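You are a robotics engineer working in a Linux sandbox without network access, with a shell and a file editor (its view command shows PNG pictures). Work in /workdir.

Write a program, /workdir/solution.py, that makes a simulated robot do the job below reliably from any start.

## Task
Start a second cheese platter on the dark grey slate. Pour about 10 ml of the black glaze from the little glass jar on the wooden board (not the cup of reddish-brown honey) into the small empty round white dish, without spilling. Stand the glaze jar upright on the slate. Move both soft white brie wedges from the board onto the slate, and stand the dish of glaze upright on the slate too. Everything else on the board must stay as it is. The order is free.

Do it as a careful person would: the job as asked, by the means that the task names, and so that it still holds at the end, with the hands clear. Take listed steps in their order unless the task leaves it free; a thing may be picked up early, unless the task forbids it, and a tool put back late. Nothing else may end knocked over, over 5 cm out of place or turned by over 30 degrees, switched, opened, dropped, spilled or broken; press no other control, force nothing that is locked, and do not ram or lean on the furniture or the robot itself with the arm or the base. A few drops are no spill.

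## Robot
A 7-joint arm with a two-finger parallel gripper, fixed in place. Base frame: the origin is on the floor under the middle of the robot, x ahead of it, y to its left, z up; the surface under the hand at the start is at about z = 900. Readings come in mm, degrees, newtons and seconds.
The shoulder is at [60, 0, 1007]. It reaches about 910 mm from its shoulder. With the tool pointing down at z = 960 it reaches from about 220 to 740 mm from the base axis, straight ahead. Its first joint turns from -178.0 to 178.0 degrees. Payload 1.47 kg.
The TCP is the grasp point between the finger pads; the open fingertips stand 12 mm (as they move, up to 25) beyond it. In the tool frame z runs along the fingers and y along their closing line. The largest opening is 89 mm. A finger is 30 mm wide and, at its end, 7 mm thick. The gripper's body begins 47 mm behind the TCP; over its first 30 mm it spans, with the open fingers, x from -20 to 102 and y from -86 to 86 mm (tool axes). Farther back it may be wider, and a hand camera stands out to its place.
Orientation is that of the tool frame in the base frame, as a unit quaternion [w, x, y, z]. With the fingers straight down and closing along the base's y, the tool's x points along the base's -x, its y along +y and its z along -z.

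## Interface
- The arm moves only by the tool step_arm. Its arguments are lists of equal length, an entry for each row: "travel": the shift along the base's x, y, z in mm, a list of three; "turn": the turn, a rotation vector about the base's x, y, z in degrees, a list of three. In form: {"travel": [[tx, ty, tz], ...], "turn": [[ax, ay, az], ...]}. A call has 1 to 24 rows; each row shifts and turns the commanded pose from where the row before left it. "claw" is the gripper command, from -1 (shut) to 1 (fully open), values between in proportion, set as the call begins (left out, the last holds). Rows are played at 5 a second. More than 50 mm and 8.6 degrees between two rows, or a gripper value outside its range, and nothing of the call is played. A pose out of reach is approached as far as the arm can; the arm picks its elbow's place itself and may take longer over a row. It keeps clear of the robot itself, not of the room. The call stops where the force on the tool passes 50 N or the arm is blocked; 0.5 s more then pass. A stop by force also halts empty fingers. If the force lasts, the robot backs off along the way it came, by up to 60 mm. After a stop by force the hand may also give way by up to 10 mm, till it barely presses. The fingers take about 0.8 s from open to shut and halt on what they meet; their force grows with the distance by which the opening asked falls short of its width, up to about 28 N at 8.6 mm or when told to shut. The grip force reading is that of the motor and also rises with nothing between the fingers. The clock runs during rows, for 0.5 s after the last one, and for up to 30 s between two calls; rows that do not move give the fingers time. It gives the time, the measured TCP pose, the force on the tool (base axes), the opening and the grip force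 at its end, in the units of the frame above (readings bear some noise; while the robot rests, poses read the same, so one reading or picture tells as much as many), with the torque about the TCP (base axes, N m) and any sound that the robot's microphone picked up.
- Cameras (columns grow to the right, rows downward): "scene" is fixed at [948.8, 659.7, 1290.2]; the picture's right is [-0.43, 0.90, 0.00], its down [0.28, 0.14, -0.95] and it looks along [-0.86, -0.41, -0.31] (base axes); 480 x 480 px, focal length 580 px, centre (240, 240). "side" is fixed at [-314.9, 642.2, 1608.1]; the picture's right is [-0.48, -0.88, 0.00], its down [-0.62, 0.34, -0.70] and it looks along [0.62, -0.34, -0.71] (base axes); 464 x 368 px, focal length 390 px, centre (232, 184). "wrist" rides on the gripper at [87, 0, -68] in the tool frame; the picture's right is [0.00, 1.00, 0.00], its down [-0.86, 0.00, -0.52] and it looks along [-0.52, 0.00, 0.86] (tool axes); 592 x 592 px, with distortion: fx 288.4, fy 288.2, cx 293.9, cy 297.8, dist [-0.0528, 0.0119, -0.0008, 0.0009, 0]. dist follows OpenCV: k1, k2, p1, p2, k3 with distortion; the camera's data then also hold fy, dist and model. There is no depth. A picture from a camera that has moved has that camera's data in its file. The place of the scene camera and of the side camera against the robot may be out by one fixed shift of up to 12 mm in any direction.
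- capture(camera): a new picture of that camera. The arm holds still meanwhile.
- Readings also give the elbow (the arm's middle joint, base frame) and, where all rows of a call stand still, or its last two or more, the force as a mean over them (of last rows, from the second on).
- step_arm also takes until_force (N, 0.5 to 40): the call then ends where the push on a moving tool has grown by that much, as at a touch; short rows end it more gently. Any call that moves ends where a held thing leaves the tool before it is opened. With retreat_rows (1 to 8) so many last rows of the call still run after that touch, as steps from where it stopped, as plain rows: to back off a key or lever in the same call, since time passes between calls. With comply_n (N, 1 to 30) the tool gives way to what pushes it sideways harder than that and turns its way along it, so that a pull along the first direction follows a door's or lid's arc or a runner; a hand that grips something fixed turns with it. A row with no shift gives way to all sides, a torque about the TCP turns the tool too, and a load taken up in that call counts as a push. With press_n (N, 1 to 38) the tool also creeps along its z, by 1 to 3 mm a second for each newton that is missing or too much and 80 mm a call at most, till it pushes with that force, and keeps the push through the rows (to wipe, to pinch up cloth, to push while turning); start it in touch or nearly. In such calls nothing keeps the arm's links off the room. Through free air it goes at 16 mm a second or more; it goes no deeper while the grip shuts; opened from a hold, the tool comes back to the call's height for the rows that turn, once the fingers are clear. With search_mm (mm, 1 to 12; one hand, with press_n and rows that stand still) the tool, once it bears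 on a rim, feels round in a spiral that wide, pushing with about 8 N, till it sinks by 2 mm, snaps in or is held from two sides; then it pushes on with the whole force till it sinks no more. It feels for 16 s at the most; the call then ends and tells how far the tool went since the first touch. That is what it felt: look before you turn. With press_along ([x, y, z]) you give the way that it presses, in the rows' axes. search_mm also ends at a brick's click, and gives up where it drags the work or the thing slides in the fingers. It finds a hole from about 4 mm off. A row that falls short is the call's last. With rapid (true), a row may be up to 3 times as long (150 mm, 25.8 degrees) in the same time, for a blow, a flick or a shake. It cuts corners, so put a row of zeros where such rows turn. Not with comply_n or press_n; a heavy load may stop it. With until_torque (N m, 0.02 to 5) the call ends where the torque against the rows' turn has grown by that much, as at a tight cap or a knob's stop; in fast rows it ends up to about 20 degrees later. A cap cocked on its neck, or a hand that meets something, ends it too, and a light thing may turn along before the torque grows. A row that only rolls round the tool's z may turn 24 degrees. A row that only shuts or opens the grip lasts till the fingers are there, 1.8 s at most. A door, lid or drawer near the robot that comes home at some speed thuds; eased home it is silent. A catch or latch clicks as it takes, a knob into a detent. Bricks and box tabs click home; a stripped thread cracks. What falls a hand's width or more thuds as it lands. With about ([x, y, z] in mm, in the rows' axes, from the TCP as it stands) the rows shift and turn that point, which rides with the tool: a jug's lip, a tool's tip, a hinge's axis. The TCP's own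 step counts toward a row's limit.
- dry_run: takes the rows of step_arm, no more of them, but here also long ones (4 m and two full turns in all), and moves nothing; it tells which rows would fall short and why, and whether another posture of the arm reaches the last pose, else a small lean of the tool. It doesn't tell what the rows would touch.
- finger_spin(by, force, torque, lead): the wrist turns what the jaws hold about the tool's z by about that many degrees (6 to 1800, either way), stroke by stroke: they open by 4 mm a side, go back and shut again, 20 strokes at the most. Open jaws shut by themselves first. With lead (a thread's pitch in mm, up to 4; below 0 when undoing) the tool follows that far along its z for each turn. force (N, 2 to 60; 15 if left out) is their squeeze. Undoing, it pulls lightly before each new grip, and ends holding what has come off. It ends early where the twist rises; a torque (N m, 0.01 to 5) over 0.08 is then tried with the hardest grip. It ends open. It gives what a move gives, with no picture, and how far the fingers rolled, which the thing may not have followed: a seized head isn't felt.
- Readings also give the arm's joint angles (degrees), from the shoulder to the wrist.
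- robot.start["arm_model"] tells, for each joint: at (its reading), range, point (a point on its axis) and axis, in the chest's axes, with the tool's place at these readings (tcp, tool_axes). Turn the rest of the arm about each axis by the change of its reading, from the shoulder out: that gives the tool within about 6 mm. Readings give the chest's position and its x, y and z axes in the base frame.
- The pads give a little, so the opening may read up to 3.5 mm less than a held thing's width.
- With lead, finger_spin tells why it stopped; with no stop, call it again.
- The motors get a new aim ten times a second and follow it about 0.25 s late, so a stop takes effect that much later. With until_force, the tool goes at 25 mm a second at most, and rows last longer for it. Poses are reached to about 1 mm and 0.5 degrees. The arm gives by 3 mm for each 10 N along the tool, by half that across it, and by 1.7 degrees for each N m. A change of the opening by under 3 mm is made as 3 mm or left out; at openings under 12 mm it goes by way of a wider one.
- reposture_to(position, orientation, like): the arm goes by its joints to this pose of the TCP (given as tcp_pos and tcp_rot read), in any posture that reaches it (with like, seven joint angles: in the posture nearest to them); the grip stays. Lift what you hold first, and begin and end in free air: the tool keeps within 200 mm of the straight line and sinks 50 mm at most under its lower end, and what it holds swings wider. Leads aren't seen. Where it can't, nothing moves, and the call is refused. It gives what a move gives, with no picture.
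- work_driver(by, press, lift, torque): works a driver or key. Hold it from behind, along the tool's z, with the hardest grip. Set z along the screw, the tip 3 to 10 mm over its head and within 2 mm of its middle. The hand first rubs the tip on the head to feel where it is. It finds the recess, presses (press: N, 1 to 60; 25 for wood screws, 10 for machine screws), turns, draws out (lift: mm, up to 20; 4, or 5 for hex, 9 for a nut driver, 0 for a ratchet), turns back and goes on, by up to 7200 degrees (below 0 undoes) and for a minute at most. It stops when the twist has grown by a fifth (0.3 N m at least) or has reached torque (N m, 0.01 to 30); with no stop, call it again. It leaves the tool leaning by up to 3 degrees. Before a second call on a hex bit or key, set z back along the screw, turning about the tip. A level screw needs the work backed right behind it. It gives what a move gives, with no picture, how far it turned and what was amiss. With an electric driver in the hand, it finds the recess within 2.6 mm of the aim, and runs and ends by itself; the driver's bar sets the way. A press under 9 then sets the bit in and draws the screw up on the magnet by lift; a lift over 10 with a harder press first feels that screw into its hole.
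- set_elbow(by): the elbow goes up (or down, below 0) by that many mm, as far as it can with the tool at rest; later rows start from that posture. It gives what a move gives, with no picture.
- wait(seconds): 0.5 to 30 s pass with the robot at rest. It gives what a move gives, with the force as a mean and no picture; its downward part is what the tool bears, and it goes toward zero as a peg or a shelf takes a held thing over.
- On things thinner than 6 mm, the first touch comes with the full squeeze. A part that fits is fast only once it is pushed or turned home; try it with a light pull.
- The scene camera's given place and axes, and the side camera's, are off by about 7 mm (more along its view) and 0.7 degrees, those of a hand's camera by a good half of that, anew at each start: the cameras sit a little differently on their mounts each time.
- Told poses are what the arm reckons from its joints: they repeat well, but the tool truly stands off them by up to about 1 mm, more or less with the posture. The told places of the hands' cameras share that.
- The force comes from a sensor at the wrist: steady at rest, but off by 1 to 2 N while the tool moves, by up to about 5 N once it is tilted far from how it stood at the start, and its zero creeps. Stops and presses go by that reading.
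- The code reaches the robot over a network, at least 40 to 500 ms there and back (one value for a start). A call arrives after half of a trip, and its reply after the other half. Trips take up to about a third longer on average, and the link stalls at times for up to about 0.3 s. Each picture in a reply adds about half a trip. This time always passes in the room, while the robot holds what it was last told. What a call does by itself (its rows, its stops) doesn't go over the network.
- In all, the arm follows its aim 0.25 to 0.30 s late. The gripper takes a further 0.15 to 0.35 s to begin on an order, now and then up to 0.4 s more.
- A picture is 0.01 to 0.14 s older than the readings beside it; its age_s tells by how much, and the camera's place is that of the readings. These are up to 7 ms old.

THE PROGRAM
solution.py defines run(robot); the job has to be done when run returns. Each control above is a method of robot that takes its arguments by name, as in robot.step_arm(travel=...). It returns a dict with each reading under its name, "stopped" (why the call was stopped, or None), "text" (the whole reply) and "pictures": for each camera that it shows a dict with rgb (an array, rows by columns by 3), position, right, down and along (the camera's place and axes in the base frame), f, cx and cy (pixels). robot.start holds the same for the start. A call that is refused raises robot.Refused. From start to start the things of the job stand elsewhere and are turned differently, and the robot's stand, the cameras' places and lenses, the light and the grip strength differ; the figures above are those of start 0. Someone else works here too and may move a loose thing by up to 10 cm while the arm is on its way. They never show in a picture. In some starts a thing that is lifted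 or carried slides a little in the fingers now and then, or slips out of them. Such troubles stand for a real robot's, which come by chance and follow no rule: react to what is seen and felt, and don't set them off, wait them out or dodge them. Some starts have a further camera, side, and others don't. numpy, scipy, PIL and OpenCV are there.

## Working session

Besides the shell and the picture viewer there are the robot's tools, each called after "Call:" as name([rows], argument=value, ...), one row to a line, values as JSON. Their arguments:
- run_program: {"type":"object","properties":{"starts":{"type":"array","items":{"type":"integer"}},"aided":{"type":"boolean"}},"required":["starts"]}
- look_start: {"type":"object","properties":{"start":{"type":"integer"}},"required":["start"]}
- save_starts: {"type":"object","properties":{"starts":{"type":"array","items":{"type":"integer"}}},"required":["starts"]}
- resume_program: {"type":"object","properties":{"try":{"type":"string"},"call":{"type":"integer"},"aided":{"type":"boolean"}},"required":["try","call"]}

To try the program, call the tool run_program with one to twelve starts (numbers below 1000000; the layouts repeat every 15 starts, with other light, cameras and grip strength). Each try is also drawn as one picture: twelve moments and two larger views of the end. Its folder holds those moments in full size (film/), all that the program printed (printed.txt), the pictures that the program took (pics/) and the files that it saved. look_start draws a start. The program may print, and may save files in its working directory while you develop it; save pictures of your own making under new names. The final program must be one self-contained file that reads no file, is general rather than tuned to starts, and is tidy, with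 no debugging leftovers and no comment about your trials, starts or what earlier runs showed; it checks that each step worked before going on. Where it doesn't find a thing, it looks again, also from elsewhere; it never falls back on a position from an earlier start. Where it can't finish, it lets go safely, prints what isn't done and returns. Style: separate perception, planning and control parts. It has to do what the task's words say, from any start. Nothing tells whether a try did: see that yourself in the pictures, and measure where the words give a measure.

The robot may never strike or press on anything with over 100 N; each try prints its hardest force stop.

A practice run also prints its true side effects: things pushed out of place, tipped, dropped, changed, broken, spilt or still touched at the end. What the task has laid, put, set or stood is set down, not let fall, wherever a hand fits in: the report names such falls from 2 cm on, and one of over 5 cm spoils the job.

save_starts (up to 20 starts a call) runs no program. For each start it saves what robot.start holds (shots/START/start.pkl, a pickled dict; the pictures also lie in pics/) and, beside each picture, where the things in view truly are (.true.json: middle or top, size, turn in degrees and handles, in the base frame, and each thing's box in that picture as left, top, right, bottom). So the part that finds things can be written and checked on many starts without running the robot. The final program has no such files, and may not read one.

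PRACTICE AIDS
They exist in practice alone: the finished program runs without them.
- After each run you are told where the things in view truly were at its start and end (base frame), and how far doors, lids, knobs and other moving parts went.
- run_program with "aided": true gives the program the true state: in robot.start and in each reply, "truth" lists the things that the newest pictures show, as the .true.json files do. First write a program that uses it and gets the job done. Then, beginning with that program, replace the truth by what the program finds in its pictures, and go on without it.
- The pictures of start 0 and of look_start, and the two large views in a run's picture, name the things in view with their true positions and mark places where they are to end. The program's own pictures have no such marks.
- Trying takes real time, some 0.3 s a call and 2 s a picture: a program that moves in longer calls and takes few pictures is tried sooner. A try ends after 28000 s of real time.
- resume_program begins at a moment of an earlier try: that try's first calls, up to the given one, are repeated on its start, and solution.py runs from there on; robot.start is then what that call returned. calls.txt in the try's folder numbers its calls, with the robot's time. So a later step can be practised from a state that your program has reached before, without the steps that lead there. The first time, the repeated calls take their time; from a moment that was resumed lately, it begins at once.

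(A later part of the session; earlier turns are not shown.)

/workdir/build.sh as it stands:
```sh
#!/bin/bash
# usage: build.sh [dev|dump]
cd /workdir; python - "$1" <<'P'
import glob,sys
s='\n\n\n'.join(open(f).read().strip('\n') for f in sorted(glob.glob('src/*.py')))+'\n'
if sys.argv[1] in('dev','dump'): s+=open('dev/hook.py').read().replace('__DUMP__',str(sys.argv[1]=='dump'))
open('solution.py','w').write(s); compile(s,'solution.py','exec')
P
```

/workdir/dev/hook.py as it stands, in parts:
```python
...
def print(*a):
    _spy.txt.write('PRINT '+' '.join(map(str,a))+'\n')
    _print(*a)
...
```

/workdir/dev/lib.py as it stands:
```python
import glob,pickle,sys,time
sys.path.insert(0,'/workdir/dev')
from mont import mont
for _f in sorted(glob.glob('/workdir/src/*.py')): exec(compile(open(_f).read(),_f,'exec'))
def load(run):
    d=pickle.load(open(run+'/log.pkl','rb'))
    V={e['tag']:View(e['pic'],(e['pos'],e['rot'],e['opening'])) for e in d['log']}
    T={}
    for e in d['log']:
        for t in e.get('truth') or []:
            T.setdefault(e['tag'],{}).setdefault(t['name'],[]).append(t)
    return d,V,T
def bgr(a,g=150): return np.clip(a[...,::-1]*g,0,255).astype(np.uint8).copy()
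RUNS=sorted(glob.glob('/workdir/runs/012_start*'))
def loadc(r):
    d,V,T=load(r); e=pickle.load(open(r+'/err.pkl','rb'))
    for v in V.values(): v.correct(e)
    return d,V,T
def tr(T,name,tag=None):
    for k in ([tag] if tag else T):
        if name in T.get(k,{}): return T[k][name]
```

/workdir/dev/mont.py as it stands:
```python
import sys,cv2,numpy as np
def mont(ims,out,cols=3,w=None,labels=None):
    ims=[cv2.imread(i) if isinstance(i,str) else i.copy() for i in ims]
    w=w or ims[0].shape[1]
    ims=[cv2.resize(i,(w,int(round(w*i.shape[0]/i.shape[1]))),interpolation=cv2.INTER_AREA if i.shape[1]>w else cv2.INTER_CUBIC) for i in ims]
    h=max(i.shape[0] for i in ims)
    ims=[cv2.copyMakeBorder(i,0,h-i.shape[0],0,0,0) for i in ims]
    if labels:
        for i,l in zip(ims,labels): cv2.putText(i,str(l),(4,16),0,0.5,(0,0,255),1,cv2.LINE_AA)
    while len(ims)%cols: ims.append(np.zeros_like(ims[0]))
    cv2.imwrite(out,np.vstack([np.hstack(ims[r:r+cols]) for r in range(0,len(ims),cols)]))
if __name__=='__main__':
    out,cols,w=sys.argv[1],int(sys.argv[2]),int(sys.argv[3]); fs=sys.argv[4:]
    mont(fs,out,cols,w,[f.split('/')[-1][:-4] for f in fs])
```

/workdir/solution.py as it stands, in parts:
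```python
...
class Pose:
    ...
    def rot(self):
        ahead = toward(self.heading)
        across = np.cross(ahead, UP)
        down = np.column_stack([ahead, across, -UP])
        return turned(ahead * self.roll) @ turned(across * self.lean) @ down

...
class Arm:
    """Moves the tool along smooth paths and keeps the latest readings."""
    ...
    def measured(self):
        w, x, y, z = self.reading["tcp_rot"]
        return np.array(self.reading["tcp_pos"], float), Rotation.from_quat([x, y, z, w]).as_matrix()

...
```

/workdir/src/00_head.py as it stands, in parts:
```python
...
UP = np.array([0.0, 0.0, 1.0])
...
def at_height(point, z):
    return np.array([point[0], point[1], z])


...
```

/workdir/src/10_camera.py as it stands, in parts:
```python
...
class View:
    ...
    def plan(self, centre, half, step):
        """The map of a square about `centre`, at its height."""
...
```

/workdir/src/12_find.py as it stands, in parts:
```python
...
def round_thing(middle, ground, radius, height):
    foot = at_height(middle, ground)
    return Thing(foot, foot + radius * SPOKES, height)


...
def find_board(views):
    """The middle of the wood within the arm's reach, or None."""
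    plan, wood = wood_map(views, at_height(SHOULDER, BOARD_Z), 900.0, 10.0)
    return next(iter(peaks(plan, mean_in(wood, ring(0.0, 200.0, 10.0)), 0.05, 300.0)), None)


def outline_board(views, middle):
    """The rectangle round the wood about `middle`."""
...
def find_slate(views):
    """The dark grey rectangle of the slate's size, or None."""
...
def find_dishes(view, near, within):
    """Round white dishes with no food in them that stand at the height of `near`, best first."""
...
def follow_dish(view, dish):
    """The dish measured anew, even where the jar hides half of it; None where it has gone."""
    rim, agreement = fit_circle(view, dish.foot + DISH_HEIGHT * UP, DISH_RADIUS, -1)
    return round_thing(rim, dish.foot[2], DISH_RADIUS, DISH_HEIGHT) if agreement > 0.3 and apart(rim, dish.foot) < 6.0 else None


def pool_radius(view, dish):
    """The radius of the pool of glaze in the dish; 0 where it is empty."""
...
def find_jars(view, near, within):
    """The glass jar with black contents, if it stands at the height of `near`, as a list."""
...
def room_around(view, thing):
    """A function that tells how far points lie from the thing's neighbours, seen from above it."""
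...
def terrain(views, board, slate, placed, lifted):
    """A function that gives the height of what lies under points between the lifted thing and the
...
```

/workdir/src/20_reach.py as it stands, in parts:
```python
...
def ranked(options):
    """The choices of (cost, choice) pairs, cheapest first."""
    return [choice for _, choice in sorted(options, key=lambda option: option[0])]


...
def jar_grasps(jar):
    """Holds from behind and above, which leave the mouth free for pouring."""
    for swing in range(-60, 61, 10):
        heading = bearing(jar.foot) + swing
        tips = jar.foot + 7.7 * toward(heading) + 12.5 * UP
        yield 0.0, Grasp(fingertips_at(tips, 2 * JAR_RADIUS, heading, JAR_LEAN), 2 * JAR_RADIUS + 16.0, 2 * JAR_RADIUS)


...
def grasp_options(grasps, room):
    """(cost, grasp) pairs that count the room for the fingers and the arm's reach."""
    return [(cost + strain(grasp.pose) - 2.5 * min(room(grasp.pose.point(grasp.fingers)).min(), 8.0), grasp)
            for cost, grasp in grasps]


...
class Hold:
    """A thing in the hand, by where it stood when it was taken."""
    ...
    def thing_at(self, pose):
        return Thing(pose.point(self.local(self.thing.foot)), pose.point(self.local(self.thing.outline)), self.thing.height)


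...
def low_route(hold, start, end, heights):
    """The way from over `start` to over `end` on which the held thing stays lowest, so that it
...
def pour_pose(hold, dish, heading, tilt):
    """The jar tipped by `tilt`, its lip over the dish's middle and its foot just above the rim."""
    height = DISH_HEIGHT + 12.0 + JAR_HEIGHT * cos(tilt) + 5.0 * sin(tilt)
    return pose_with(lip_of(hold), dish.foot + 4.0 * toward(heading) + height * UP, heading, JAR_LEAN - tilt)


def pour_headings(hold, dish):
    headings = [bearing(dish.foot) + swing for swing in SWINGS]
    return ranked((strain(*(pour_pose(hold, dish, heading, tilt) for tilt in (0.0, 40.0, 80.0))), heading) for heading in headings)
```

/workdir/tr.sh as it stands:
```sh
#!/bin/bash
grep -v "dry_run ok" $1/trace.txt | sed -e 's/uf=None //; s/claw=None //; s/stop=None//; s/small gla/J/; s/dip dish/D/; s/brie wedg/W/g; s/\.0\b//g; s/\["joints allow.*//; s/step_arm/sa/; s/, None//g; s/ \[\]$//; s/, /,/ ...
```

Call:
run_program(starts=[52,60,61,62,63,64,65,66], aided=true)

```text
start 52: the program ran to its end; ended at 454 s after 249 calls; force stops 0; side effects: none; picture: runs/020_start52/film.png
truly, at the start (base frame, mm): small glaze jar middle [441.0, 579.0, 935.0], turned -45.0 degrees; dip dish middle [30.0, 511.0, 915.0], turned -151.0 degrees; slate top [247.0, 392.0, 909.0], turned 56.0 degrees; brie wedge middle [521.0, 514.0, 926.0]; brie wedge middle [509.0, 560.0, 926.0]; slate middle [247.0, 392.0, 904.0], turned 56.0 degrees
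truly, at the end (base frame, mm): small glaze jar middle [301.0, 391.0, 928.0], turned -9.0 degrees; dip dish middle [264.0, 471.0, 924.0], turned -177.0 degrees; slate top [247.0, 392.0, 909.0], turned 56.0 degrees; brie wedge middle [176.0, 367.0, 919.0]; brie wedge middle [250.0, 317.0, 919.0]; slate middle [247.0, 392.0, 904.0], turned 56.0 degrees; cheese crumb middle [546.0, 418.0, 918.0], turned -45.0 degrees; emmental wedge middle [391.0, 630.0, 924.0], turned -45.0 degrees; cranberry cheese block middle [582.0, 437.0, 933.0], turned -47.0 degrees; emmental wedge middle [415.0, 657.0, 935.0], turned -44.0 degrees; cranberry cheese block middle [605.0, 419.0, 922.0], turned -45.0 degrees; cashew middle [599.0, 504.0, 959.0], turned 46.0 degrees; almond middle [592.0, 521.0, 959.0], turned 50.0 degrees; almond middle [606.0, 487.0, 951.0], turned 159.0 degrees
Trying again: the arm does not reach that far.
The platter is started.
t 453.3 46:16.8 48:18.6 50:21.1 52:24.5 54:23.9 56:26.9 58:27.7 60:27.5 61:27.4

start 60: the program ran to its end; ended at 467 s after 231 calls; force stops 0; side effects: none; picture: runs/020_start60/film.png
truly, at the start (base frame, mm): small glaze jar middle [371.0, 579.0, 935.0], turned -45.0 degrees; dip dish middle [37.0, 535.0, 915.0], turned -28.0 degrees; slate top [316.0, 207.0, 909.0], turned 144.0 degrees; brie wedge middle [451.0, 514.0, 926.0]; brie wedge middle [439.0, 560.0, 926.0]; slate middle [316.0, 207.0, 904.0], turned 144.0 degrees; emmental wedge middle [320.0, 630.0, 924.0], turned -45.0 degrees; cranberry cheese block middle [512.0, 437.0, 933.0], turned -47.0 degrees; emmental wedge middle [344.0, 657.0, 935.0], turned -44.0 degrees; cashew middle [528.0, 504.0, 959.0], turned 46.0 degrees;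 almond middle [522.0, 521.0, 959.0], turned 50.0 degrees; almond middle [523.0, 502.0, 950.0], turned -107.0 degrees; peanut middle [533.0, 516.0, 962.0], turned 41.0 degrees; almond middle [536.0, 487.0, 951.0], turned 159.0 degrees
truly, at the end (base frame, mm): small glaze jar middle [271.0, 296.0, 928.0], turned 168.0 degrees; dip dish middle [393.0, 188.0, 924.0], turned -88.0 degrees; slate top [316.0, 207.0, 909.0], turned 144.0 degrees; brie wedge middle [251.0, 218.0, 919.0]; brie wedge middle [339.0, 265.0, 919.0]; slate middle [316.0, 207.0, 904.0], turned 144.0 degrees; cheese crumb middle [475.0, 418.0, 918.0], turned -45.0 degrees; cranberry cheese block middle [512.0, 437.0, 933.0], turned -47.0 degrees; cranberry cheese block middle [535.0, 419.0, 922.0], turned -45.0 degrees; almond middle [536.0, 487.0, 951.0], turned 159.0 degrees; cashew middle [528.0, 504.0, 959.0], turned 46.0 degrees; almond middle [539.0, 503.0, 957.0], turned 42.0 degrees; peanut middle [544.0, 496.0, 956.0], turned 56.0 degrees; peanut middle [552.0, 488.0, 952.0], turned -33.0 degrees; almond middle [522.0, 521.0, 959.0], turned 50.0 degrees
truly, parts that move: hob power key slides from 0 (shut) to 2 (open) mm: -0 at the start, -0 to -0 on the way, -0 at the end; hob minus key slides from 0 (shut) to 2 (open) mm: -0 at the start, -0 to -0 on the way, -0 at the end
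Trying again: the dish is no longer where it was.
The platter is started.
t 466.7 46:16.5 48:19.2 50:22.0 52:24.3 54:24.5 56:25.8 58:27.4 60:27.3 61:27.3

start 61: the program ran to its end; ended at 383 s after 224 calls; force stops 0; side effects: none; picture: runs/020_start61/film.png
truly, at the start (base frame, mm): small glaze jar middle [441.0, 579.0, 935.0], turned -45.0 degrees; dip dish middle [-10.0, 508.0, 915.0], turned 45.0 degrees; slate top [378.0, 360.0, 909.0], turned 140.0 degrees; brie wedge middle [521.0, 514.0, 926.0]; brie wedge middle [509.0, 560.0, 926.0]; slate middle [378.0, 360.0, 904.0], turned 140.0 degrees
truly, at the end (base frame, mm): small glaze jar middle [339.0, 452.0, 928.0], turned -103.0 degrees; dip dish middle [455.0, 333.0, 924.0], turned -11.0 degrees; slate top [378.0, 360.0, 909.0], turned 140.0 degrees; brie wedge middle [268.0, 394.0, 919.0]; brie wedge middle [338.0, 337.0, 919.0]; slate middle [378.0, 360.0, 904.0], turned 140.0 degrees; cheese crumb middle [546.0, 418.0, 918.0], turned -45.0 degrees; cranberry cheese block middle [582.0, 437.0, 933.0], turned -47.0 degrees; cranberry cheese block middle [605.0, 419.0, 922.0], turned -45.0 degrees; almond middle [586.0, 504.0, 951.0], turned -92.0 degrees; cashew middle [599.0, 504.0, 959.0], turned 46.0 degrees; almond middle [606.0, 487.0, 951.0], turned 159.0 degrees; almond middle [592.0, 521.0, 959.0], turned 50.0 degrees; almond middle [610.0, 503.0, 957.0], turned 42.0 degrees; peanut middle [603.0, 516.0, 962.0], turned 41.0 degrees; emmental wedge middle [391.0, 630.0, 924.0], turned -45.0 degrees
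The platter is started.
t 382.9 48:19.5 50:20.6 52:20.0 54:26.3 56:26.6 58:26.6 59:27.8

start 62: the program ran to its end; ended at 440 s after 211 calls; force stops 0; side effects: none; picture: runs/020_start62/film.png
truly, at the start (base frame, mm): small glaze jar middle [371.0, 579.0, 935.0], turned -45.0 degrees; dip dish middle [31.0, 658.0, 915.0], turned -131.0 degrees; slate top [303.0, 272.0, 909.0], turned 61.0 degrees; brie wedge middle [451.0, 514.0, 926.0]; brie wedge middle [439.0, 560.0, 926.0]
truly, at the end (base frame, mm): small glaze jar middle [299.0, 172.0, 928.0], turned 152.0 degrees; dip dish middle [364.0, 327.0, 924.0], turned -172.0 degrees; slate top [303.0, 272.0, 909.0], turned 61.0 degrees; brie wedge middle [265.0, 327.0, 919.0]; brie wedge middle [348.0, 230.0, 919.0]; slate middle [303.0, 272.0, 904.0], turned 61.0 degrees; cheese crumb middle [475.0, 418.0, 918.0], turned -45.0 degrees; cranberry cheese block middle [512.0, 437.0, 933.0], turned -47.0 degrees; cranberry cheese block middle [535.0, 419.0, 922.0], turned -45.0 degrees; almond middle [536.0, 486.0, 951.0], turned 159.0 degrees; cashew middle [528.0, 504.0, 959.0], turned 46.0 degrees; almond middle [523.0, 502.0, 950.0], turned -107.0 degrees; almond middle [539.0, 502.0, 957.0], turned 42.0 degrees; peanut middle [545.0, 496.0, 956.0], turned 56.0 degrees; peanut middle [552.0, 487.0, 952.0], turned -33.0 degrees; almond middle [522.0, 521.0, 959.0], turned 50.0 degrees
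truly, parts that move: hob power key slides from 0 (shut) to 2 (open) mm: -0 at the start, -0 to -0 on the way, -0 at the end
The platter is started.
t 438.9 46:15.7 48:17.8 50:21.8 52:21.7 54:26.2 56:26.7 58:26.7 59:27.5

start 63: the program ran to its end; ended at 395 s after 234 calls; force stops 0; side effects: none; picture: runs/020_start63/film.png
truly, at the start (base frame, mm): small glaze jar middle [621.0, 97.0, 935.0], turned -90.0 degrees; dip dish middle [458.0, 305.0, 915.0], turned -179.0 degrees; slate top [351.0, 8.0, 909.0], turned -75.0 degrees; brie wedge middle [632.0, -6.0, 926.0]; brie wedge middle [656.0, 36.0, 926.0]; slate middle [351.0, 8.0, 904.0], turned -75.0 degrees; cranberry cheese block middle [621.0, -103.0, 933.0], turned -92.0 degrees; emmental wedge middle [622.0, 168.0, 924.0], turned -90.0 degrees; cashew middle [680.0, -67.0, 959.0], turned 1.0 degrees; cranberry cheese block middle [624.0, -132.0, 922.0], turned -90.0 degrees; almond middle [687.0, -51.0, 959.0], turned 5.0 degrees
truly, at the end (base frame, mm): small glaze jar middle [371.0, 106.0, 928.0], turned -56.0 degrees; dip dish middle [398.0, -54.0, 924.0], turned 132.0 degrees; slate top [351.0, 8.0, 909.0], turned -75.0 degrees; brie wedge middle [387.0, 48.0, 919.0]; brie wedge middle [319.0, -109.0, 919.0]; slate middle [351.0, 8.0, 904.0], turned -75.0 degrees; emmental wedge middle [622.0, 168.0, 924.0], turned -90.0 degrees; emmental wedge middle [658.0, 171.0, 935.0], turned -89.0 degrees; cranberry cheese block middle [621.0, -103.0, 933.0], turned -92.0 degrees; cranberry cheese block middle [624.0, -132.0, 922.0], turned -90.0 degrees; cashew middle [680.0, -67.0, 959.0], turned 1.0 degrees; almond middle [687.0, -51.0, 959.0], turned 5.0 degrees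; almond middle [673.0, -85.0, 951.0], turned 114.0 degrees; pecan middle [702.0, 44.0, 920.0], turned -161.0 degrees; almond middle [690.0, -59.0, 954.0], turned -24.0 degrees; pecan middle [706.0, 63.0, 920.0], turned 172.0 degrees
The platter is started.
t 394.7 46:16.1 48:19.9 50:22.4 52:19.2 54:25.4 56:26.5 58:26.5 59:27.6

start 64: the program ran to its end; ended at 435 s after 214 calls; force stops 0; side effects: none; picture: runs/020_start64/film.png
truly, at the start (base frame, mm): small glaze jar middle [406.0, 543.0, 935.0], turned -45.0 degrees; dip dish middle [3.0, 462.0, 915.0], turned -60.0 degrees; slate top [419.0, 164.0, 909.0], turned 170.0 degrees; brie wedge middle [486.0, 479.0, 926.0]; brie wedge middle [474.0, 525.0, 926.0]; emmental wedge middle [356.0, 595.0, 924.0], turned -45.0 degrees; slate middle [419.0, 164.0, 904.0], turned 170.0 degrees
truly, at the end (base frame, mm): small glaze jar middle [352.0, 220.0, 928.0], turned 176.0 degrees; dip dish middle [495.0, 182.0, 924.0], turned -137.0 degrees; slate top [419.0, 164.0, 909.0], turned 170.0 degrees; brie wedge middle [441.0, 114.0, 919.0]; brie wedge middle [309.0, 154.0, 919.0]; slate middle [419.0, 164.0, 904.0], turned 170.0 degrees; cheese crumb middle [511.0, 383.0, 918.0], turned -45.0 degrees; cranberry cheese block middle [547.0, 402.0, 933.0], turned -47.0 degrees; cranberry cheese block middle [570.0, 383.0, 922.0], turned -45.0 degrees; almond middle [571.0, 451.0, 951.0], turned 159.0 degrees; hob power key middle [704.0, 24.0, 906.0], slid to -0.0 (shut 0.0, open 2.0); cashew middle [563.0, 469.0, 959.0], turned 46.0 degrees; peanut middle [587.0, 452.0, 952.0], turned -33.0 degrees; peanut middle [580.0, 461.0, 956.0], turned 56.0 degrees; almond middle [574.0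, 467.0, 957.0], turned 42.0 degrees; almond middle [557.0, 486.0, 959.0], turned 50.0 degrees
truly, parts that move: hob power key slides from 0 (shut) to 2 (open) mm: -0 at the start, -0 to -0 on the way, -0 at the end
The platter is started.
t 434.8 46:16.5 48:20.3 50:22.2 52:21.9 54:16.7 56:25.9 58:14.5 60:16.0 61:16.1 63:28.4

start 65: the program ran to its end; ended at 433 s after 221 calls; force stops 0; side effects: none; picture: runs/020_start65/film.png
truly, at the start (base frame, mm): small glaze jar middle [406.0, 543.0, 935.0], turned -45.0 degrees; dip dish middle [34.0, 605.0, 915.0], turned 45.0 degrees; slate top [412.0, 200.0, 909.0], turned 141.0 degrees; brie wedge middle [486.0, 479.0, 926.0]; brie wedge middle [474.0, 525.0, 926.0]; emmental wedge middle [356.0, 595.0, 924.0], turned -45.0 degrees; emmental wedge middle [380.0, 622.0, 935.0], turned -44.0 degrees; cheddar wedge middle [451.0, 631.0, 924.0], turned -45.0 degrees
truly, at the end (base frame, mm): small glaze jar middle [394.0, 273.0, 928.0], turned -163.0 degrees; dip dish middle [488.0, 178.0, 924.0], turned -27.0 degrees; slate top [412.0, 200.0, 909.0], turned 141.0 degrees; brie wedge middle [380.0, 208.0, 919.0]; brie wedge middle [304.0, 212.0, 919.0]; slate middle [412.0, 200.0, 904.0], turned 141.0 degrees; cheese crumb middle [511.0, 383.0, 918.0], turned -45.0 degrees; cranberry cheese block middle [547.0, 402.0, 933.0], turned -47.0 degrees; cranberry cheese block middle [570.0, 383.0, 922.0], turned -45.0 degrees; cashew middle [563.0, 469.0, 959.0], turned 46.0 degrees; almond middle [557.0, 486.0, 959.0], turned 50.0 degrees; flatbread wedge middle [636.0, 413.0, 922.0]; nut bowl middle [578.0, 475.0, 938.0], turned -45.0 degrees; cashew middle [566.0, 501.0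, 964.0], turned 79.0 degrees; cashew middle [604.0, 475.0, 955.0], turned -97.0 degrees; hob power key middle [704.0, 24.0, 906.0], slid to -0.0 (shut 0.0, open 2.0)
truly, parts that move: hob power key slides from 0 (shut) to 2 (open) mm: -0 at the start, -0 to -0 on the way, -0 at the end
The platter is started.
t 432.8 46:16.7 48:15.1 50:22.1 52:16.7 54:24.9 56:15.5 58:15.9 60:27.7 62:15.9 64:27.8 65:27.7

start 66: the program ran to its end; ended at 459 s after 209 calls; force stops 0; side effects: none; picture: runs/020_start66/film.png
truly, at the start (base frame, mm): small glaze jar middle [406.0, 543.0, 935.0], turned -45.0 degrees; dip dish middle [160.0, 562.0, 915.0], turned -60.0 degrees; slate top [267.0, 297.0, 909.0], turned -45.0 degrees; brie wedge middle [486.0, 479.0, 926.0]; brie wedge middle [474.0, 525.0, 926.0]; slate middle [267.0, 297.0, 904.0], turned -45.0 degrees; emmental wedge middle [356.0, 595.0, 924.0], turned -45.0 degrees; emmental wedge middle [380.0, 622.0, 935.0], turned -44.0 degrees; almond middle [557.0, 486.0, 959.0], turned 50.0 degrees; cranberry cheese block middle [547.0, 402.0, 933.0], turned -47.0 degrees; cashew middle [563.0, 469.0, 959.0], turned 46.0 degrees; almond middle [559.0, 467.0, 950.0], turned -107.0 degrees; peanut middle [568.0, 481.0, 962.0], turned 41.0 degrees; cashew middle [566.0, 501.0, 964.0], turned 79.0 degrees; almond middle [565.0, 482.0, 954.0], turned 21.0 degrees; almond middle [571.0, 451.0, 951.0], turned 159.0 degrees
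truly, at the end (base frame, mm): small glaze jar middle [362.0, 265.0, 928.0], turned 179.0 degrees; dip dish middle [234.0, 372.0, 924.0], turned -76.0 degrees; slate top [267.0, 297.0, 909.0], turned -45.0 degrees; brie wedge middle [309.0, 212.0, 919.0]; brie wedge middle [320.0, 328.0, 919.0]; slate middle [267.0, 297.0, 904.0], turned -45.0 degrees; cheese crumb middle [511.0, 383.0, 918.0], turned -45.0 degrees; cranberry cheese block middle [547.0, 402.0, 933.0], turned -47.0 degrees; emmental wedge middle [356.0, 595.0, 924.0], turned -45.0 degrees; cranberry cheese block middle [570.0, 383.0, 922.0], turned -45.0 degrees; almond middle [559.0, 467.0, 950.0], turned -107.0 degrees; cashew middle [563.0, 469.0, 959.0], turned 46.0 degrees; almond middle [571.0, 451.0, 951.0], turned 159.0 degrees; almond middle [557.0, 486.0, 959.0], turned 50.0 degrees; almond middle [574.0, 467.0, 957.0], turned 42.0 degrees; emmental wedge middle [380.0, 622.0, 935.0], turned -44.0 degrees
truly, parts that move: hob power key slides from 0 (shut) to 2 (open) mm: -0 at the start, -0 to -0 on the way, -0 at the end
The platter is started.
t 458.1 46:15.5 48:18.8 50:16.9 52:23.6 54:25.5 56:25.3 58:27.6 59:27.0
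```

```bash
cd /workdir && ./tr.sh runs/020_start52 170 | grep -B6 -A8 "PRINT Trying again" | cut -c1-150; cd dev && cat > pools2.py <<'E'
from lib import *
I,L=[],[]
for r in sys.argv[1:]:
    d,V,T=loadc(r); K=[k for k in V if 'pour' in k][-10:]
    for k in K:
        v=V[k]; t=tr(T,'dip dish',k); D=follow_dish(v,round_thing(np.array(t[0]['centre']),909,42.5,29.5))
        x=pool_radius(v,D); im=bgr(v.plan(D.foot+10*UP,40,0.5).rgb,200); cv2.circle(im,(80,80),int(x/0.5),(0,255,0),1)
        I.append(im); L.append(f"{r[-2:]} {tr(T,'small glaze jar',k)[0]['tilt']} r{x:.1f}")
mont(I,'/workdir/tmp/a.png',10,161,L)
E
python pools2.py ../runs/020_start{64,65,66}
```

```text
56 wait t=90.9 rows=0 pos=[444,571.7,991.4] w=57.6 g=0 F=[-0.1,0.3,-0.2] j=[9,45,56,79,1,53,-68]  
57 sa t=95.4 rows=19 uf=4 pos=[444.7,571.6,944.9] w=57.6 g=0.1 F=[0.1,0.5,-0.3] j=[9,48,54,83,0,48,-70]   
58 sa t=97.7 rows=2 claw=0 pos=[444.4,571.8,945.5] w=42.4 g=27.4 F=[-0.1,0.4,-0.2] j=[9,48,54,83,0,48,-70]   
59 wait t=99 rows=0 pos=[444.5,571.8,945.5] w=42.4 g=27.7 F=[0,0.3,-0.2] j=[9,48,54,83,0,48,-70]  
60 sa t=100.9 rows=6 pos=[444,571.5,958] w=42.4 g=27.4 F=[-0.2,0.4,-1.2] j=[9,47,55,82,0,49,-70]   
62 sa t=105.4 rows=17 pos=[416.4,552.9,976.4] w=36.8 g=28 F=[5.4,3.2,14.3] j=[9,24,50,112,8,16,-40]   
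PRINT Trying again: the arm does not reach that far.
63 sa t=109.4 rows=16 pos=[439,570.2,976.2] w=36.4 g=27.8 F=[-2.5,-5.8,15.7] j=[10,45,55,81,1,52,-68]   
64 sa t=110.7 rows=5 uf=4.5 pos=[439.4,570.2,976.5] w=36.4 g=27.9 F=[0,-0.6,2.2] j=[10,45,54,80,0,53,-68] stop=stopped in row 3: the force on the tool
65 sa t=112.7 rows=18 uf=5 pos=[438.4,571.3,976.4] w=36.4 g=27.9 F=[0.3,0.7,0.2] j=[9,46,55,81,1,52,-69] stop=stopped in row 6: the force on the tool 
66 sa t=114 rows=22 uf=4 pos=[437.9,570.4,976.6] w=36.4 g=28.4 F=[0.1,0.8,0.9] j=[9,45,55,82,1,51,-68] stop=stopped in row 3: the force on the tool ch
67 sa t=115.7 rows=2 claw=58 pos=[438,570.4,976.7] w=58.3 g=0 F=[-0.1,0.6,-0.2] j=[9,45,55,82,1,51,-68]   
68 wait t=117 rows=0 pos=[437.9,570.4,976.6] w=58.3 g=0 F=[-0.2,0.6,-0.3] j=[9,45,55,82,1,51,-68]  
69 sa t=119.2 rows=7 pos=[437.7,570.2,1021.5] w=58.3 g=0 F=[0,0.5,-0.2] j=[9,43,56,78,2,56,-66]   
70 sa t=120.5 rows=3 pos=[437.5,570.2,1065.3] w=58.3 g=0 F=[0,0.7,-0.4] j=[11,42,56,71,2,62,-64]   
```

View /workdir/tmp/a.png

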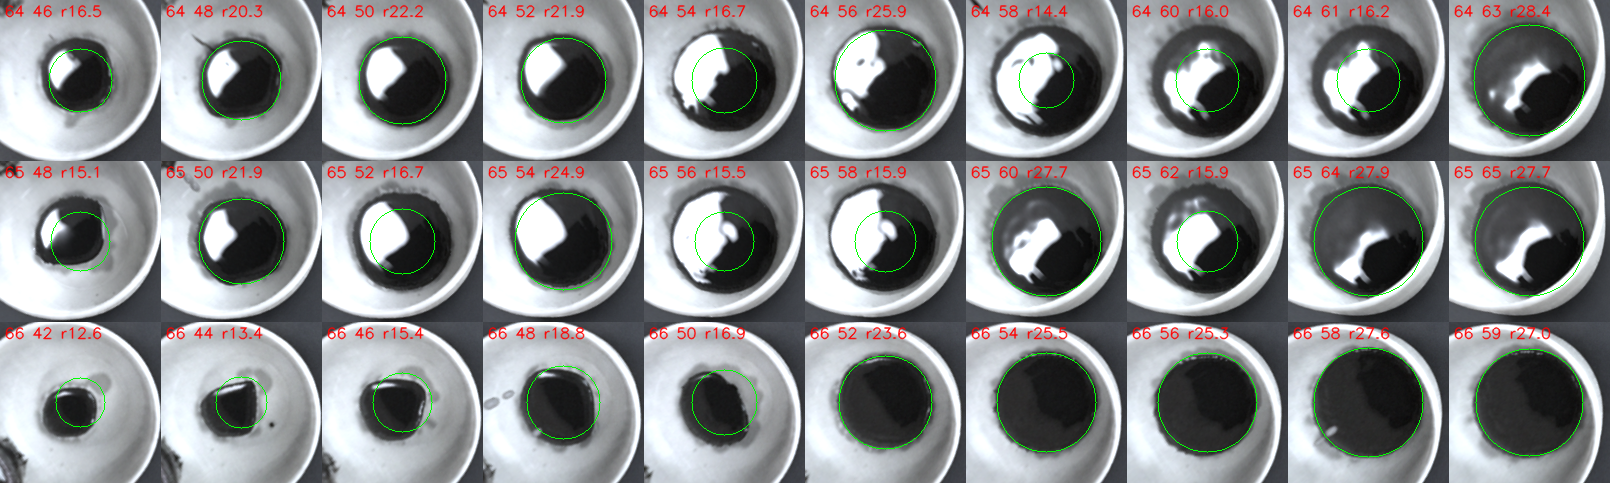

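```bash
cd /workdir/dev && cat > t17.py <<'E'
from lib import *
np.set_printoptions(precision=1,suppress=True)
d,V,T=loadc('../runs/020_start52'); K=list(V); print(K[7:15]); wide=[V[k] for k in K[:3]]
board=outline_board(wide,find_board(wide)); ins=[k for k in K if 'inspect' in k][0]; slate=find_slate([V[ins]])
dish=find_dishes(V[ins],slate.centre,180)[0]; k=[k for k in K if 'locate' in k][1]; v=V[k]
th=find_jars(v,at_height(v.pos,916),20)[0]; g=ranked(grasp_options(jar_grasps(th),room_around(v,th)))[0]; h=Hold(th,g)
H=terrain(wide+[V[ins],v],board,slate,[dish],th); p=pour_pose(h,dish,pour_headings(h,dish)[0],0)
for q in low_route(h,g.pose,p,H)[::6]: print(q.pos,round(q.heading),h.thing_at(q).foot)
for k in K[11:17]: print(k,[(t['centre'],t['tilt']) for t in T[k].get('small glaze jar',[])])
E
python t17.py; ls ../runs/020_start52/film
```

```text
['18:locate/pick', '23:pick/bring', '33:stand_on_slate/bring', '44:inspect_slate/take_stock', '47:locate/pick', '54:pick/bring', '74:inspect_slate/take_stock', '77:locate/pick']
[444.5 571.7 978.1] 117 [441.1 578.4 947.4]
[419.  556.7 975. ] 116 [415.7 563.4 944.4]
[399.6 544.6 959.6] 116 [396.3 551.4 929. ]
[385.1 534.9 959.6] 115 [381.9 541.7 929. ]
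[374.5 527.  959.6] 114 [371.4 533.9 929. ]
[366.7 520.5 959.6] 113 [363.7 527.4 929. ]
[360.7 514.9 959. ] 112 [357.9 521.8 928.3]
[355.4 509.6 956.4] 111 [352.7 516.6 925.7]
[349.7 504.1 964.1] 110 [347.1 511.2 933.5]
[342.6 498.  973.3] 109 [340.2 505.1 942.7]
[333.1 490.6 980.8] 108 [330.8 497.8 950.2]
[320.  481.6 982.1] 107 [317.8 488.8 951.5]
[302.3 470.3 982.1] 107 [300.2 477.5 951.5]
[279.  456.4 982.1] 107 [276.9 463.6 951.5]
47:locate/pick [([441.0, 579.0, 935.0], 0)]
54:pick/bring [([441.0, 579.0, 935.0], 0)]
74:inspect_slate/take_stock [([434.0, 578.0, 935.0], 0)]
77:locate/pick [([434.0, 578.0, 935.0], 0)]
82:pick/bring [([434.0, 578.0, 935.0], 0)]
95:pour/bring [([268.0, 453.0, 975.0], 18)]
00_0s.png
01_27s.png
02_47s.png
03_74s.png
04_98s.png
05_126s.png
06_153s.png
07_195s.png
08_244s.png
09_311s.png
10_368s.png
11_454s.png
```

```bash
cd /workdir && ./build.sh; cat >> solution.py <<'E'
def run(robot):
    print(robot.start['text'][:900]); a=Arm(robot); pos,rot=a.measured(); print(np.round(rot,2), 'lean',np.degrees(np.arccos(-rot[2,2])))
    for c in ('wrist','scene'):
        o=robot.capture(camera=c); cv2.imwrite(c+'_x.png',o['pictures'][c]['rgb'][...,::-1])
    print([t for t in o['truth'] if t['name']=='small glaze jar'])
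E
```

```text
(no output)
```

Call:
resume_program(try="020_start52", call=62, aided=true)

```text
start 52: the program ran to its end; ended at 106 s after 2 calls; force stops 0; side effects: balsamic jar is still touched; picture: runs/021_start52/film.png
truly, at the start (base frame, mm): small glaze jar middle [441.0, 579.0, 935.0], turned -45.0 degrees; dip dish middle [30.0, 511.0, 915.0], turned -151.0 degrees; slate top [247.0, 392.0, 909.0], turned 56.0 degrees; brie wedge middle [521.0, 514.0, 926.0]; brie wedge middle [509.0, 560.0, 926.0]; slate middle [247.0, 392.0, 904.0], turned 56.0 degrees
truly, at the end (base frame, mm): small glaze jar middle [418.0, 561.0, 936.0], turned -75.0 degrees; dip dish middle [264.0, 471.0, 924.0], turned -177.0 degrees; slate top [247.0, 392.0, 909.0], turned 56.0 degrees; brie wedge middle [521.0, 514.0, 926.0]; brie wedge middle [509.0, 560.0, 926.0]; emmental wedge middle [391.0, 630.0, 924.0], turned -45.0 degrees; emmental wedge middle [415.0, 657.0, 935.0], turned -44.0 degrees; pecan middle [525.0, 615.0, 920.0], turned -143.0 degrees; pecan middle [536.0, 599.0, 920.0], turned -116.0 degrees; cheddar wedge middle [486.0, 666.0, 924.0], turned -45.0 degrees; pecan middle [520.0, 634.0, 920.0], turned -167.0 degrees; pecan middle [528.0, 639.0, 925.0], turned -163.0 degrees; pecan middle [541.0, 616.0, 924.0], turned 93.0 degrees; cheese board middle [551.0, 588.0, 908.0], turned -45.0 degrees; pecan middle [552.0, 616.0, 920.0], turned -72.0 degrees; pecan middle [543.0, 640.0, 931.0], turned 101.0 degrees
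truly, parts that move: left peninsula cupboard door turns from 0 (shut) to 108 (open) degrees: 0 at the start, 0 to 0 on the way, 0 at the end
t: 105.4
tcp_pos: [416.5, 553.0, 976.9]
tcp_rot: [-0.228, 0.7, 0.619, 0.272]
ft_force: [5.4, 3.2, 14.3]
wrist_torque: [0.01, -0.16, -0.02]
gripper_width: 36.8
grasp_force: 27.9
joint angles: [9.3, 23.7, 49.7, 111.7, 8.3, 15.7, -39.9]
elbow: [200.1, 62.8, 1262.0]
joints allow a turn about the tool's z of: [240.0, -180.0]
chest position: [-0.2, -0.2, 1007.0]
chest axes: [[1.0, 0.0, 0.0001], [0.0, 1.0, 0.0002], [-0.0001, -0.0002, 1.0]]
[[ 0.08  0.99  0.1 ]
 [ 0.74 -0.13  0.66]
 [ 0.66  0.02 -0.75]] lean 41.59600578429139
[{'name': 'small glaze jar', 'centre': [418.0, 561.0, 936.0], 'size': [43.0, 42.0, 39.0], 'yaw': -75.0, 'tilt': 1, 'foot_top_z': [916.0, 956.0]}]
```

```bash
cd /workdir/dev && cat > t18.py <<'E'
from lib import *
I=[cv2.imread('../runs/021_start52/wrist_x.png')[150:520,110:480]]; L=['slid']
for r,idx in (('020_start52',(1,)),('020_start64',(0,1,2,3)),('020_start60',(0,1,2))):
    d,V,T=loadc('../runs/'+r); K=[k for k in V if 'stand_on' in k]
    for i in idx: I.append(V[K[i]].raw[150:520,110:480,::-1].copy()); L.append(r[-2:]+' '+K[i][:8])
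K=[k for k in V if 'pour' in k]
for i in (0,8,-1): I.append(V[K[i]].raw[150:520,110:480,::-1].copy()); L.append('pour')
mont(I,'../tmp/a.png',4,370,L)
E
python t18.py
```

```text
(no output)
```

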